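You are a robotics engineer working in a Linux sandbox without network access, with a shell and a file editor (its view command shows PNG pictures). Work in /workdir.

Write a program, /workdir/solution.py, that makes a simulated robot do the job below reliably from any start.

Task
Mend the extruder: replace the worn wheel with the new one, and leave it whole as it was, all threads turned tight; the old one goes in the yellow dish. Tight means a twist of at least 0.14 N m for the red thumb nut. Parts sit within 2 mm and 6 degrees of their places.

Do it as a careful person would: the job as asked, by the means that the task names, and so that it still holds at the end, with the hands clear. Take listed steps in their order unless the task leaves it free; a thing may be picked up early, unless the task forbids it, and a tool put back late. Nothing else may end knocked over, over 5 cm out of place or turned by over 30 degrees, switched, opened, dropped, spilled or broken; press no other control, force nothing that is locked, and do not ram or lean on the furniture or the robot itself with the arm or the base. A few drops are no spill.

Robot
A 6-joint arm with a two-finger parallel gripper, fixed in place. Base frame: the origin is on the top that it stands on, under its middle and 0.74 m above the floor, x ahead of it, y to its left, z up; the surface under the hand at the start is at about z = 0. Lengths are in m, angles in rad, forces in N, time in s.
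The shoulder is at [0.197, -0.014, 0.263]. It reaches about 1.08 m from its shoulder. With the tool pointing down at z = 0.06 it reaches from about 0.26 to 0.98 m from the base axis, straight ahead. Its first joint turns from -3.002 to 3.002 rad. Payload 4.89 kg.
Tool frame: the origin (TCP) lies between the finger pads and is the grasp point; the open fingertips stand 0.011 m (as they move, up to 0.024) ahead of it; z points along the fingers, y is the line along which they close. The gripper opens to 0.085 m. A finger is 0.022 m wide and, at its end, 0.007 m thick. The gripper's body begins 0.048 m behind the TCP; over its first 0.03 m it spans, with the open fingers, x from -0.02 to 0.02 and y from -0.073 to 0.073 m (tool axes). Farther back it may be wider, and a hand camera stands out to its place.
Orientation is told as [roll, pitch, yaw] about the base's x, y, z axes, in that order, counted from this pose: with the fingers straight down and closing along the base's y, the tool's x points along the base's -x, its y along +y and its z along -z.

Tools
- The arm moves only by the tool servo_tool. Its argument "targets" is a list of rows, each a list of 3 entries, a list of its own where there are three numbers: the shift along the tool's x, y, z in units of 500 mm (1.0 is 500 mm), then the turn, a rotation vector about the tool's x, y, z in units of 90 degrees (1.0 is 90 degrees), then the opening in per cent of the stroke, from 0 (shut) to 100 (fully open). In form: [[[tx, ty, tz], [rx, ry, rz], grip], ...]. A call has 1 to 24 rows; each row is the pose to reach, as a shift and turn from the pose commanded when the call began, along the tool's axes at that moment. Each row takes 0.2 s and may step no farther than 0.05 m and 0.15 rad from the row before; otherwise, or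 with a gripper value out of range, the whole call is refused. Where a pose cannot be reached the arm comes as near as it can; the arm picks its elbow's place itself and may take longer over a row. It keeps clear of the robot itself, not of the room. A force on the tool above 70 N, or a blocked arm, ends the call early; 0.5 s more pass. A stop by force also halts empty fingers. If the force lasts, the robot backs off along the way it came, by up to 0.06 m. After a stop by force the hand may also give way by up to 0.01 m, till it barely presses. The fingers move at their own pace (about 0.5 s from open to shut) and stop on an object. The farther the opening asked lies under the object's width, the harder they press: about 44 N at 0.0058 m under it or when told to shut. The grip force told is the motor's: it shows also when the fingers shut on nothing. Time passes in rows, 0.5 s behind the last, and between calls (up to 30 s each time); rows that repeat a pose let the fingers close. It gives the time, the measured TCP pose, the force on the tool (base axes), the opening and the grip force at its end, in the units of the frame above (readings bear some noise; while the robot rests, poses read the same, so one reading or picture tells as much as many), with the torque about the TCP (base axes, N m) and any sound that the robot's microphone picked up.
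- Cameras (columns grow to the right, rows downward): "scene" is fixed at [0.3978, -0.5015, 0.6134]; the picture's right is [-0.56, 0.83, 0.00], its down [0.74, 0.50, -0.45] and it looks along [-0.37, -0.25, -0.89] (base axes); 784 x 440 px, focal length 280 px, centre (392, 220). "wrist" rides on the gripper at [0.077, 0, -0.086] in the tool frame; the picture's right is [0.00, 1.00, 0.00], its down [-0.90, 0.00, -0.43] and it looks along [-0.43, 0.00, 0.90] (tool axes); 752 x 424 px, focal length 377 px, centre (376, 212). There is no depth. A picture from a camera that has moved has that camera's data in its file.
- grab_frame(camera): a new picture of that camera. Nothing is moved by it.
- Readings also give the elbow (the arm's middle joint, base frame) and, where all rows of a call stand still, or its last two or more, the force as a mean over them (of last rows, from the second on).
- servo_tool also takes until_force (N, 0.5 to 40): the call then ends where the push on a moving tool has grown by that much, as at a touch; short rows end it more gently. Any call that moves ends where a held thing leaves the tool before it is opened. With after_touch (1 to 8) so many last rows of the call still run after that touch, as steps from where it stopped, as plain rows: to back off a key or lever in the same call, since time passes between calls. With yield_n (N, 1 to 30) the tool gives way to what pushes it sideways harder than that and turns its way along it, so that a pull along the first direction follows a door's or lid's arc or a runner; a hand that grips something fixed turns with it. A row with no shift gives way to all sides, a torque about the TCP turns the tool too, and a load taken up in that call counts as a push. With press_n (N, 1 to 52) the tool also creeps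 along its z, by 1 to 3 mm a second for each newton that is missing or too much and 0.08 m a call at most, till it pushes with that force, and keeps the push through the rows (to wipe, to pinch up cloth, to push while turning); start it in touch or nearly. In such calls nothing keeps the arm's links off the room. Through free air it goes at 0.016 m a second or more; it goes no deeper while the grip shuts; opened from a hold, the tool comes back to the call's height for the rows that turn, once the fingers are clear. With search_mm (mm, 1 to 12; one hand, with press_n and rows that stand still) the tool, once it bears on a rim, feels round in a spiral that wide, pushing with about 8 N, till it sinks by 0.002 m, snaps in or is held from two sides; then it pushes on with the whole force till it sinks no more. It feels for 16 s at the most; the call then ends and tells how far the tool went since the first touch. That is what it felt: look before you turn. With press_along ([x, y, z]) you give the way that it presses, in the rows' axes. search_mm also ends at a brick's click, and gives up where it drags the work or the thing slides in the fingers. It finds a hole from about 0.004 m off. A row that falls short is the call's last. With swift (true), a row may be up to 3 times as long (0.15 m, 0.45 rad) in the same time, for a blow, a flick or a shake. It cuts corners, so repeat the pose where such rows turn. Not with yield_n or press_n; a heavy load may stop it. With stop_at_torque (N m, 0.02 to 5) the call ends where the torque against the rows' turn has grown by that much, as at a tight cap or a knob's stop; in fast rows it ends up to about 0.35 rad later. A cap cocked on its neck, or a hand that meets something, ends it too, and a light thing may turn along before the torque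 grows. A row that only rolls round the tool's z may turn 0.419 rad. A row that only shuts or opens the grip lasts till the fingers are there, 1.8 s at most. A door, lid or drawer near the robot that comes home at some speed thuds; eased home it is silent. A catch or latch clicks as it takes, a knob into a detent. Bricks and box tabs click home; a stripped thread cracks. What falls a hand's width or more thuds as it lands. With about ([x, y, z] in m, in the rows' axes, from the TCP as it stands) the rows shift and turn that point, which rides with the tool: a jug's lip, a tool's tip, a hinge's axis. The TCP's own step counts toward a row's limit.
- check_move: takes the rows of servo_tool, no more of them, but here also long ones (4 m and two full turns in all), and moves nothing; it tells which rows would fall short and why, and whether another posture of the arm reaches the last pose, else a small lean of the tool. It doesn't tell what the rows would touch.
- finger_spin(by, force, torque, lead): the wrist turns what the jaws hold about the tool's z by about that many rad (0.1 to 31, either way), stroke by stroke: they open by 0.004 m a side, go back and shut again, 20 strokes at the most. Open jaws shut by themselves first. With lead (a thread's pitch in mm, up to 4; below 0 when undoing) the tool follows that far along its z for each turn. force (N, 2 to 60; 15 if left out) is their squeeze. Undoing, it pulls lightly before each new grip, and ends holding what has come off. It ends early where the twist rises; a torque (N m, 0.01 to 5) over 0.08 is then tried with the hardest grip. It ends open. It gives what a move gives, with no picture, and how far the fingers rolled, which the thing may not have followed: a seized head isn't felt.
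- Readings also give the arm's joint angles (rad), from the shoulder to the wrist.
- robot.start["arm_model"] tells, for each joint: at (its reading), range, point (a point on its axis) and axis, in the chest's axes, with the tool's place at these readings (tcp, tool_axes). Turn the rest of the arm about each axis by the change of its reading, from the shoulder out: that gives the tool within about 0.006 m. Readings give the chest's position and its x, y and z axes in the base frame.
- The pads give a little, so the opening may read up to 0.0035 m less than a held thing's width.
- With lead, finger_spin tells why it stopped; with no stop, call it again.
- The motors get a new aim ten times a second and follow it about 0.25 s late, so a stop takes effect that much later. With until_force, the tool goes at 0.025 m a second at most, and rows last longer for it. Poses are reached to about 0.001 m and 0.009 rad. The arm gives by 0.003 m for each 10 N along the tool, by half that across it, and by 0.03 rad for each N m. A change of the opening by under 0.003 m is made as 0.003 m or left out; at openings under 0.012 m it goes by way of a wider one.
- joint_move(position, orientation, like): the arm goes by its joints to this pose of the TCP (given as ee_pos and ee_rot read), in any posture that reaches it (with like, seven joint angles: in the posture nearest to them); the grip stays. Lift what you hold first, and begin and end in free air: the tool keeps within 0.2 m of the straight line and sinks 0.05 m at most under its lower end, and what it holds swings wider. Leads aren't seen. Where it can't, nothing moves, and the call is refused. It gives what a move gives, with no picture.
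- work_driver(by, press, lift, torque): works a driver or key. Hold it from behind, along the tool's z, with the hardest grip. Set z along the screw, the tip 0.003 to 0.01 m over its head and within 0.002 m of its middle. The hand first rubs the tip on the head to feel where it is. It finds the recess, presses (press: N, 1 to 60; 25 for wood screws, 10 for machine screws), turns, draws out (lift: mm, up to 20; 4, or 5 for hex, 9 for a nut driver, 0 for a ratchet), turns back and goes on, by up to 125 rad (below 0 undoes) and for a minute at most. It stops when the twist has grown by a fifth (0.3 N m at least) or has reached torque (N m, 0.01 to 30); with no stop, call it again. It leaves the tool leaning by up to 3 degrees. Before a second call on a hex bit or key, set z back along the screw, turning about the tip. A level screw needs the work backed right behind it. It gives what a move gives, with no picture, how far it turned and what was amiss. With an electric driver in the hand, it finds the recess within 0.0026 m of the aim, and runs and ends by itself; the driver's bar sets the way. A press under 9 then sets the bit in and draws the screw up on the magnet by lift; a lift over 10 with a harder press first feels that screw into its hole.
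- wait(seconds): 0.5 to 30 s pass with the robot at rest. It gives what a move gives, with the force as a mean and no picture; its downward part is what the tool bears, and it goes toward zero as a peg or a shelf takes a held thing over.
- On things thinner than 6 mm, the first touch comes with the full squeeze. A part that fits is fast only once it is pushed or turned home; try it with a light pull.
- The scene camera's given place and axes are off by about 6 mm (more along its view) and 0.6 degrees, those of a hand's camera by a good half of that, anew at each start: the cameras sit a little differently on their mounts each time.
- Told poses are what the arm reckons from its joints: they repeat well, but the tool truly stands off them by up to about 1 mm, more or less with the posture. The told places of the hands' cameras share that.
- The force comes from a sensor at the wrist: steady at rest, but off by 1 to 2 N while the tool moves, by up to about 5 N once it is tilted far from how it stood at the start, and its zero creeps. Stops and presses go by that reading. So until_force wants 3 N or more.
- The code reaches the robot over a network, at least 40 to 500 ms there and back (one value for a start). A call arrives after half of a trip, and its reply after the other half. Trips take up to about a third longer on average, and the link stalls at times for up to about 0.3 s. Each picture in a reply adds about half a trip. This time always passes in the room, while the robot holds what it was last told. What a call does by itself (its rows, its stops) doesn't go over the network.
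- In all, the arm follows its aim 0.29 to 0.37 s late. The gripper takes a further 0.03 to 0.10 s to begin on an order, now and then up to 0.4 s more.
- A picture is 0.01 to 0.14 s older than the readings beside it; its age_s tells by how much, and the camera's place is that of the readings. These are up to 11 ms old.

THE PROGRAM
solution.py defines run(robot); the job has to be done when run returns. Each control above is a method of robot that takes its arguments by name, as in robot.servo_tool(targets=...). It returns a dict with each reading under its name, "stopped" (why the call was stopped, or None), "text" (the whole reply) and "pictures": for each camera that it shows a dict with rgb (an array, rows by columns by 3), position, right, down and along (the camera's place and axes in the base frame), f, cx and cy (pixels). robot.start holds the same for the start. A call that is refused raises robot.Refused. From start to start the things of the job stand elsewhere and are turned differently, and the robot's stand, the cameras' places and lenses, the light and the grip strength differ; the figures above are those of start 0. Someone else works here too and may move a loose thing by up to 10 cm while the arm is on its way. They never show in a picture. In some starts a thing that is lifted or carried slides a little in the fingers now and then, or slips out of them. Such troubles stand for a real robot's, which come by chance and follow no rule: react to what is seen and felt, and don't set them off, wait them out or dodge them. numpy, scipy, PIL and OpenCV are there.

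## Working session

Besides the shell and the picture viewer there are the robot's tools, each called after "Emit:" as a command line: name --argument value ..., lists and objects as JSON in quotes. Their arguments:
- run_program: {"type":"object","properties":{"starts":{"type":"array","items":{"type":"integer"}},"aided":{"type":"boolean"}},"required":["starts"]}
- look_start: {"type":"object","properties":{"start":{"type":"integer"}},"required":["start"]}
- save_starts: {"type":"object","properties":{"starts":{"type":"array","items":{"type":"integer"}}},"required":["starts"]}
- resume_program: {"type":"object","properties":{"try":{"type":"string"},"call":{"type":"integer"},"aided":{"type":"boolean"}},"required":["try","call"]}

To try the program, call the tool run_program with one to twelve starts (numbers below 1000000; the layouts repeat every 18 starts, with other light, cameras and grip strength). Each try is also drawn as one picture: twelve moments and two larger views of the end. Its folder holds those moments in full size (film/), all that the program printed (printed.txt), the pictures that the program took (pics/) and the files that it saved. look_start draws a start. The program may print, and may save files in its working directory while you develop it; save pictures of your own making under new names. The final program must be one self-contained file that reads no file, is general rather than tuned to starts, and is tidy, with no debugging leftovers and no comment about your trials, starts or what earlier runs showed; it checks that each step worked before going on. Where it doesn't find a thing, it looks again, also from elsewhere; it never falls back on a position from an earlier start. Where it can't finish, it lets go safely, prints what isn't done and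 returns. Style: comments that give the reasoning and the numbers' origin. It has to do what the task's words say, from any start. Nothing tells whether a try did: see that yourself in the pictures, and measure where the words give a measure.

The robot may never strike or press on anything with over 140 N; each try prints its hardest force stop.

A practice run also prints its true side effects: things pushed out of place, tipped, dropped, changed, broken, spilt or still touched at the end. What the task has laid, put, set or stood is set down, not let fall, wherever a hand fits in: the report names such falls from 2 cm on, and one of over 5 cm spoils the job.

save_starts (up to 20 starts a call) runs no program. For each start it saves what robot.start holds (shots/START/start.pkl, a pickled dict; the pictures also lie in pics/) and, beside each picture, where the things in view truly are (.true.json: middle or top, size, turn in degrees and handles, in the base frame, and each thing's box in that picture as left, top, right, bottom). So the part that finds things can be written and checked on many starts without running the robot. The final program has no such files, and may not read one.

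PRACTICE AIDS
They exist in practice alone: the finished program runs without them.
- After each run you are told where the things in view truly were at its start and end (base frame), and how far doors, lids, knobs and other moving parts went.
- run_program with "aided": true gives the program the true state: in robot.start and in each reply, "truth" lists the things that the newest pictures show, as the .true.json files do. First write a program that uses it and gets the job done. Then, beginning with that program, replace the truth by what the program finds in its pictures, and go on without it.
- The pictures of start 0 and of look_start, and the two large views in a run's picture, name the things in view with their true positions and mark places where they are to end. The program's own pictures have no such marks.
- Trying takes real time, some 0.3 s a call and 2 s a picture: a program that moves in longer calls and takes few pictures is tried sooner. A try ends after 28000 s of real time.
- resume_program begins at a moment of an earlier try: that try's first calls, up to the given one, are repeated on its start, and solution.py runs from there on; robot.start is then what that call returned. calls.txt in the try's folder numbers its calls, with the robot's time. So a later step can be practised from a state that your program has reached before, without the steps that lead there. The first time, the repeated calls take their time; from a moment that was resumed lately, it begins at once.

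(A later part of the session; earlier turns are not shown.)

View /workdir/runs/065_start254/film.png

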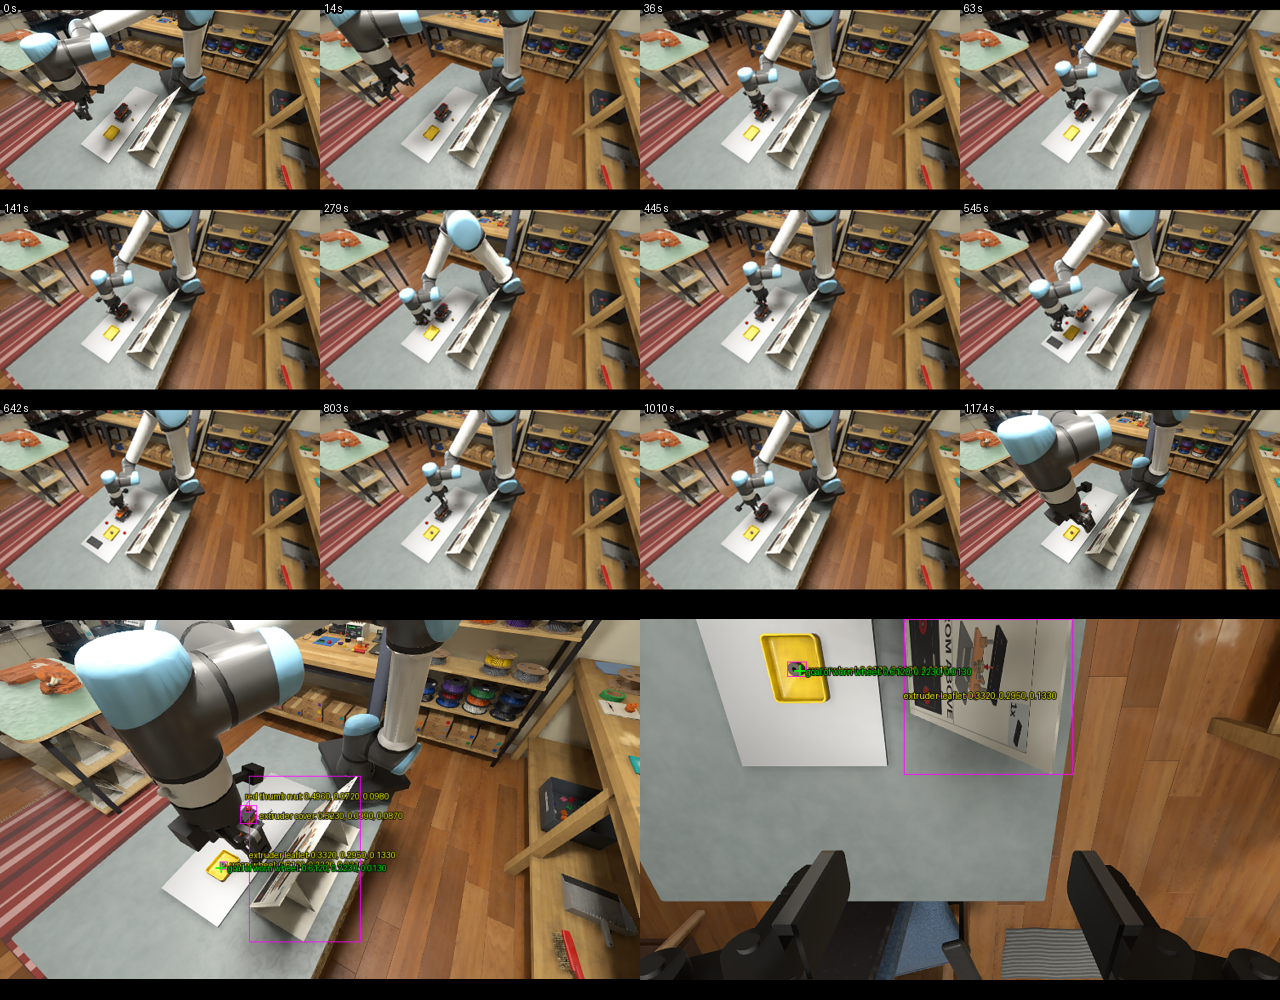

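```bash
cd /workdir && cat > dev/endcheck.py <<'E'
import sys,glob,json,numpy as np
from PIL import Image,ImageDraw
ends={244:(.524,.1,.612,.223),245:(.559,.134,.647,.258),246:(.489,.135,.576,.258),247:(.56,.135,.647,.258),248:(.524,.17,.612,.294),249:(.525,.1,.596,.212),250:(.453,.17,.541,.294),251:(.559,.134,.647,.258),252:(.25,-.49,.275,-.64),253:(.453,.169,.541,.293),254:(.523,.099,.612,.223),255:(.452,.099,.365,.151)}
def crop(f,p,r):
    c=json.load(open(f[:-4]+'.json')); d=np.array(p)-c['position']; z=d@c['along']
    u,v=c['cx']+c['f']*(d@c['right'])/z,c['cy']+c['f']*(d@c['down'])/z
    return Image.open(f).convert('RGB').crop((int(u-r),int(v-r),int(u+r),int(v+r))).resize((250,250),Image.LANCZOS)
out=Image.new('RGB',(1500,1500))
for n,(s,(x,y,a,b)) in enumerate(ends.items()):
    fs=sorted(glob.glob(f'runs/065_start{s}/pics/*_wrist.png'),key=lambda f:int(f.split('/')[-1].split('_')[0]))
    for k,im in enumerate((crop(fs[-4],(x,y,.087),135),crop(fs[-3],(x,y,.087),135),crop(fs[-1],(a,b,.02),100))):
        ImageDraw.Draw(im).text((4,4),str(s),fill=(0,0,255)); out.paste(im,(n%2*750+k*250,n//2*250))
out.save('/tmp/ends065.png')
E
cat runs/065_start254/pics/293_wrist.json | head -c 500; python3 dev/endcheck.py
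```

```text
{"position": [0.6664, 0.2765, 0.2448], "right": [0.7024, -0.7118, 0.0025], "down": [-0.6423, -0.6322, 0.4334], "along": [-0.3069, -0.3059, -0.9012], "f": 377.2, "cx": 376.0, "cy": 212.0, "age_s": 0.04}
```

View /tmp/ends065.png

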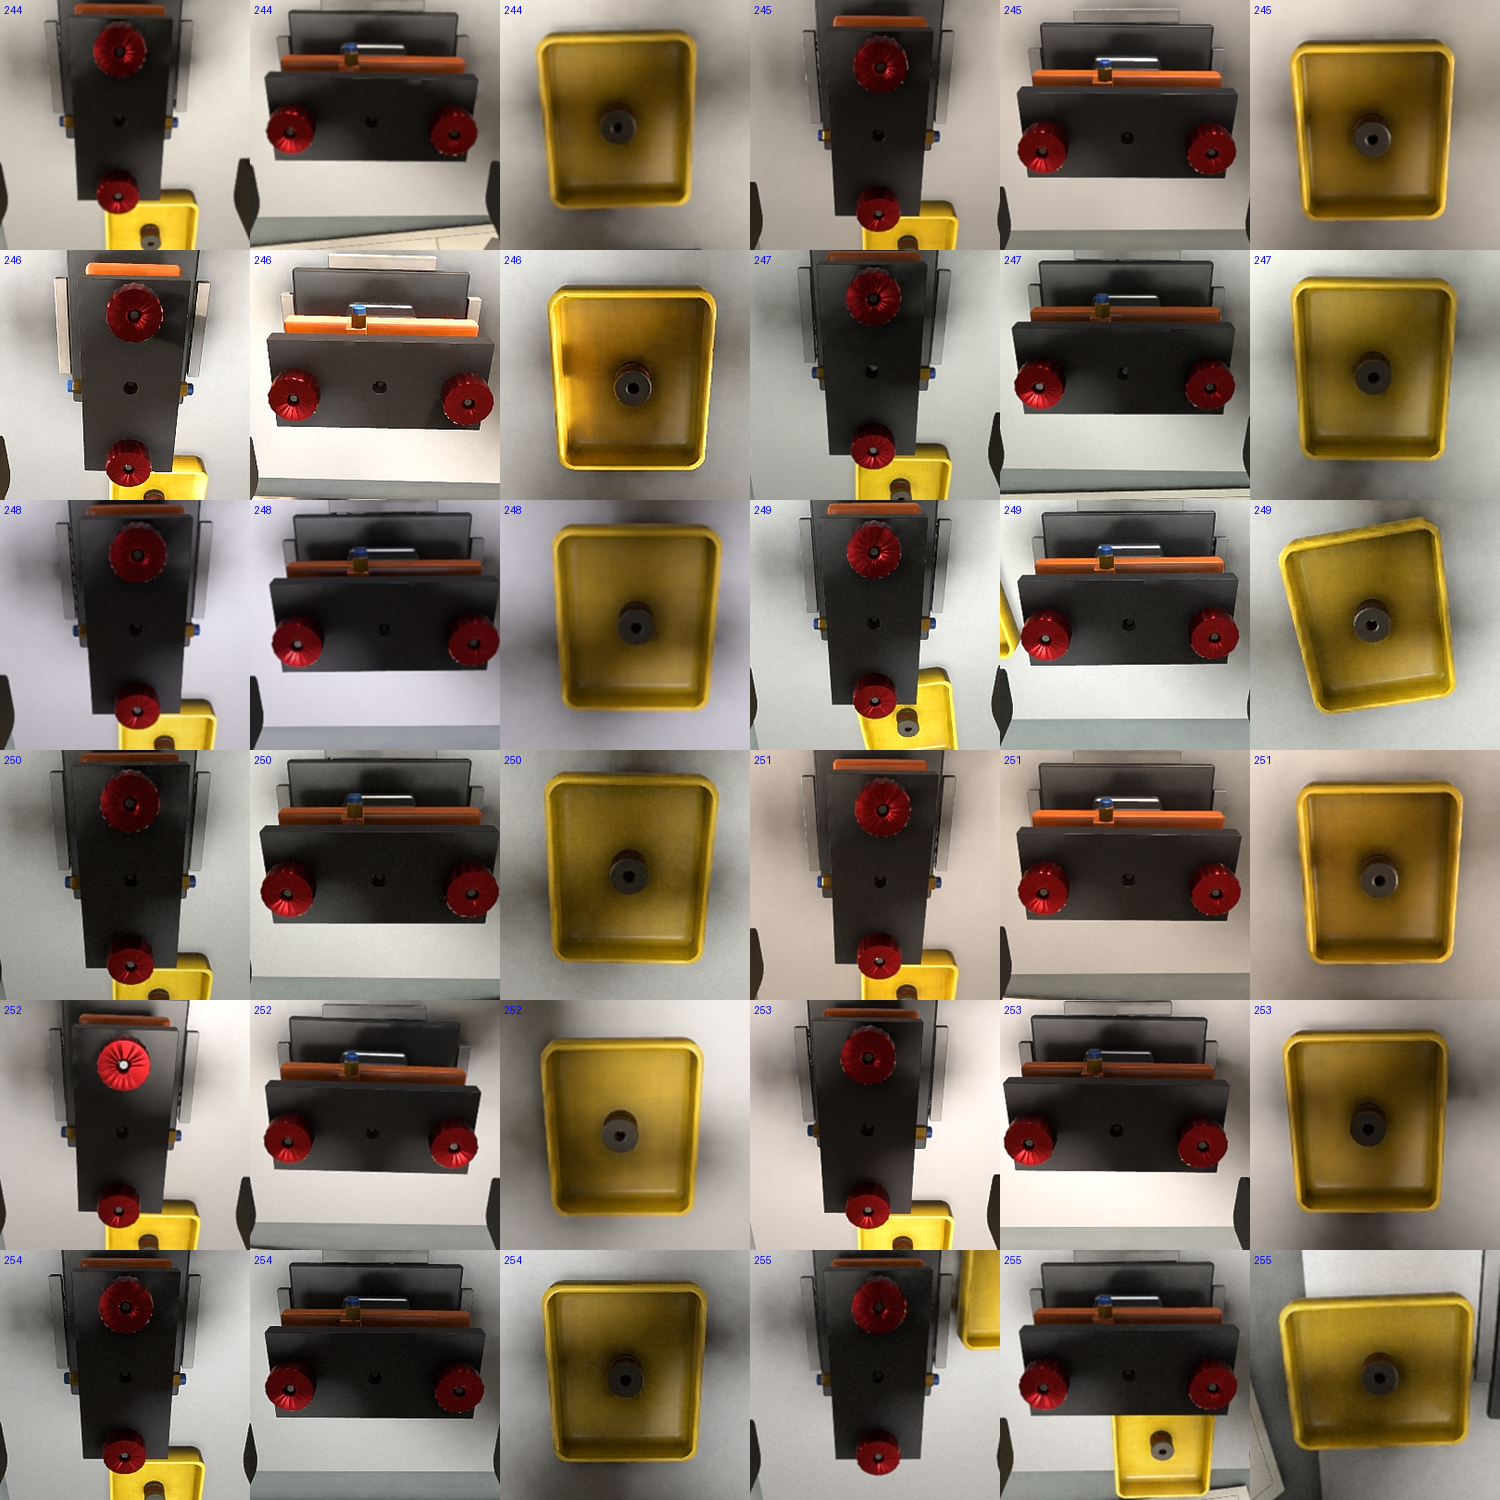

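```bash
cd /workdir && cat > dev/endcheck2.py <<'E'
exec(open('dev/endcheck.py').read().split('out=')[0])
out=Image.new('RGB',(1500,1000))
for n,(s,(x,y,a,b)) in enumerate(ends.items()):
    fs=sorted(glob.glob(f'runs/065_start{s}/pics/*_wrist.png'),key=lambda f:int(f.split('/')[-1].split('_')[0])); keep=[]
    for f in fs:
        c=json.load(open(f[:-4]+'.json')); p=np.array(c['position'])
        if abs(np.hypot(p[0]-x,p[1]-y)-.077)>.006 or not .23<p[2]<.245: continue
        im=crop(f,(x,y,.072),80); q=np.array(im).astype(float)
        if ((q[...,0]>1.5*q[...,1])&(q[...,1]>1.3*q[...,2])&(q[...,0]>70)).mean()>.2: keep.append(im)
    for k,im in enumerate(keep[-2:]):
        ImageDraw.Draw(im).text((4,4),str(s),fill=(0,0,255)); out.paste(im,(n%3*500+k*250,n//3*250))
out.save('/tmp/wheel065.png')
E
python3 dev/endcheck2.py; for s in $(seq 244 255); do cmp -s runs/065_start$s/solution.py solution.py || echo differs $s; done; cat runs/065_start*/printed.txt | sed 's/the \(near\|far\) thumb nut\|the new wheel\././' | sort | uniq -c; grep -l slipped runs/065_start*/printed.txt | wc -l
```

```text
     12 Done: the new wheel is in, the cover is on, both nuts are tight and the worn wheel is in the dish.
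     10 Setback: a part slipped out of the fingers.
      1 Setback: the fingers missed .
      3 Setback: the fingers missed ..
7
```

View /tmp/wheel065.png

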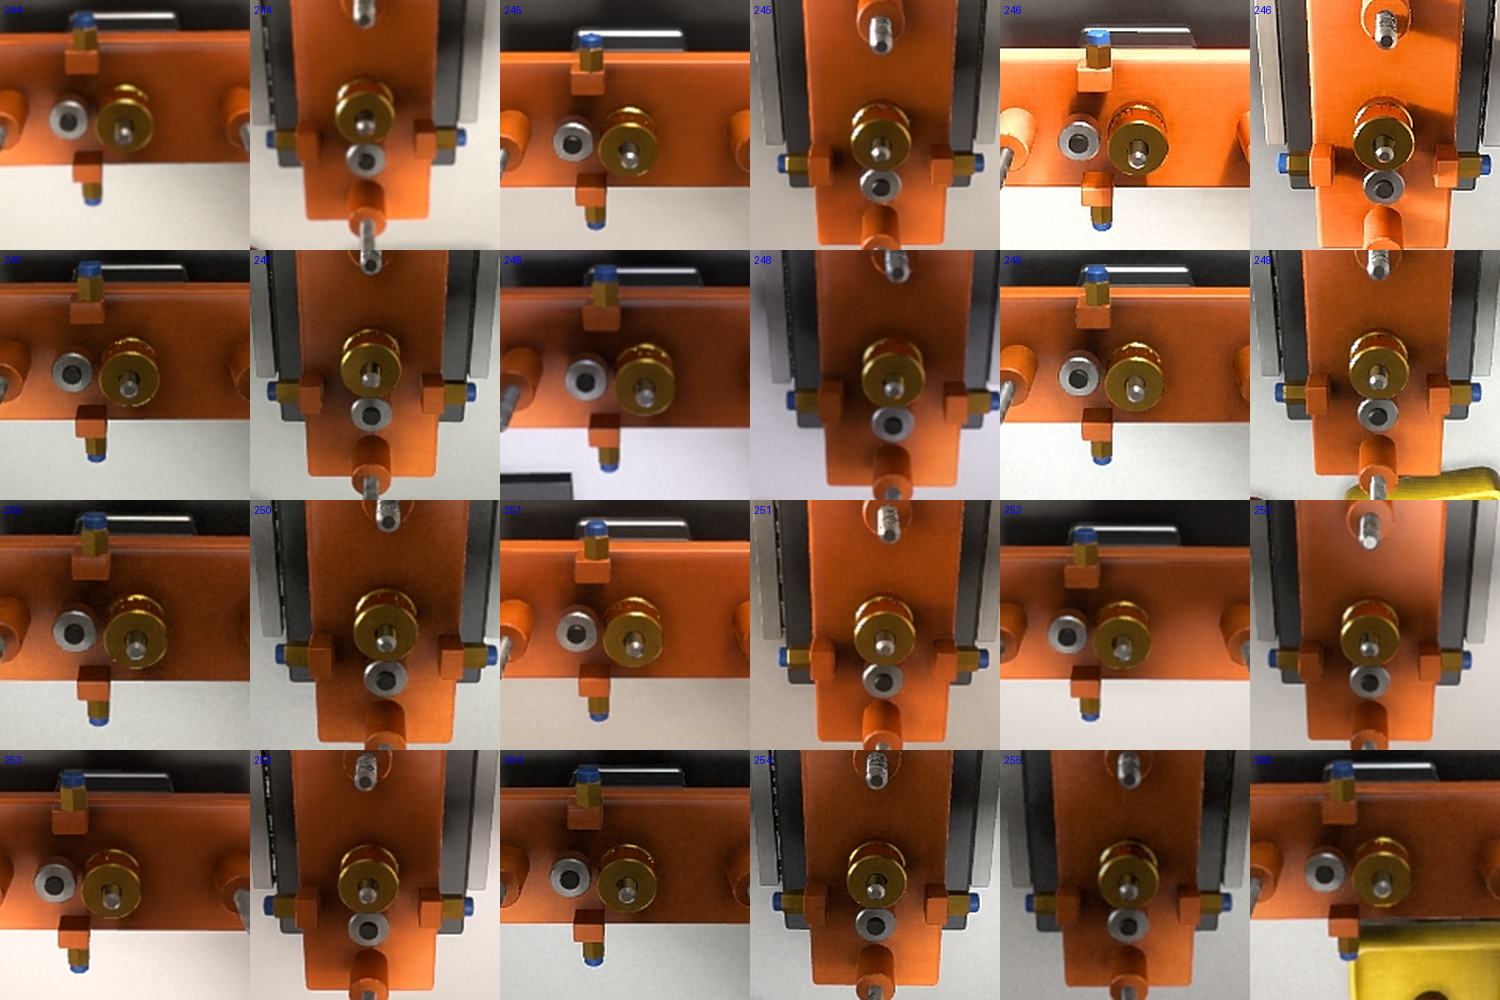

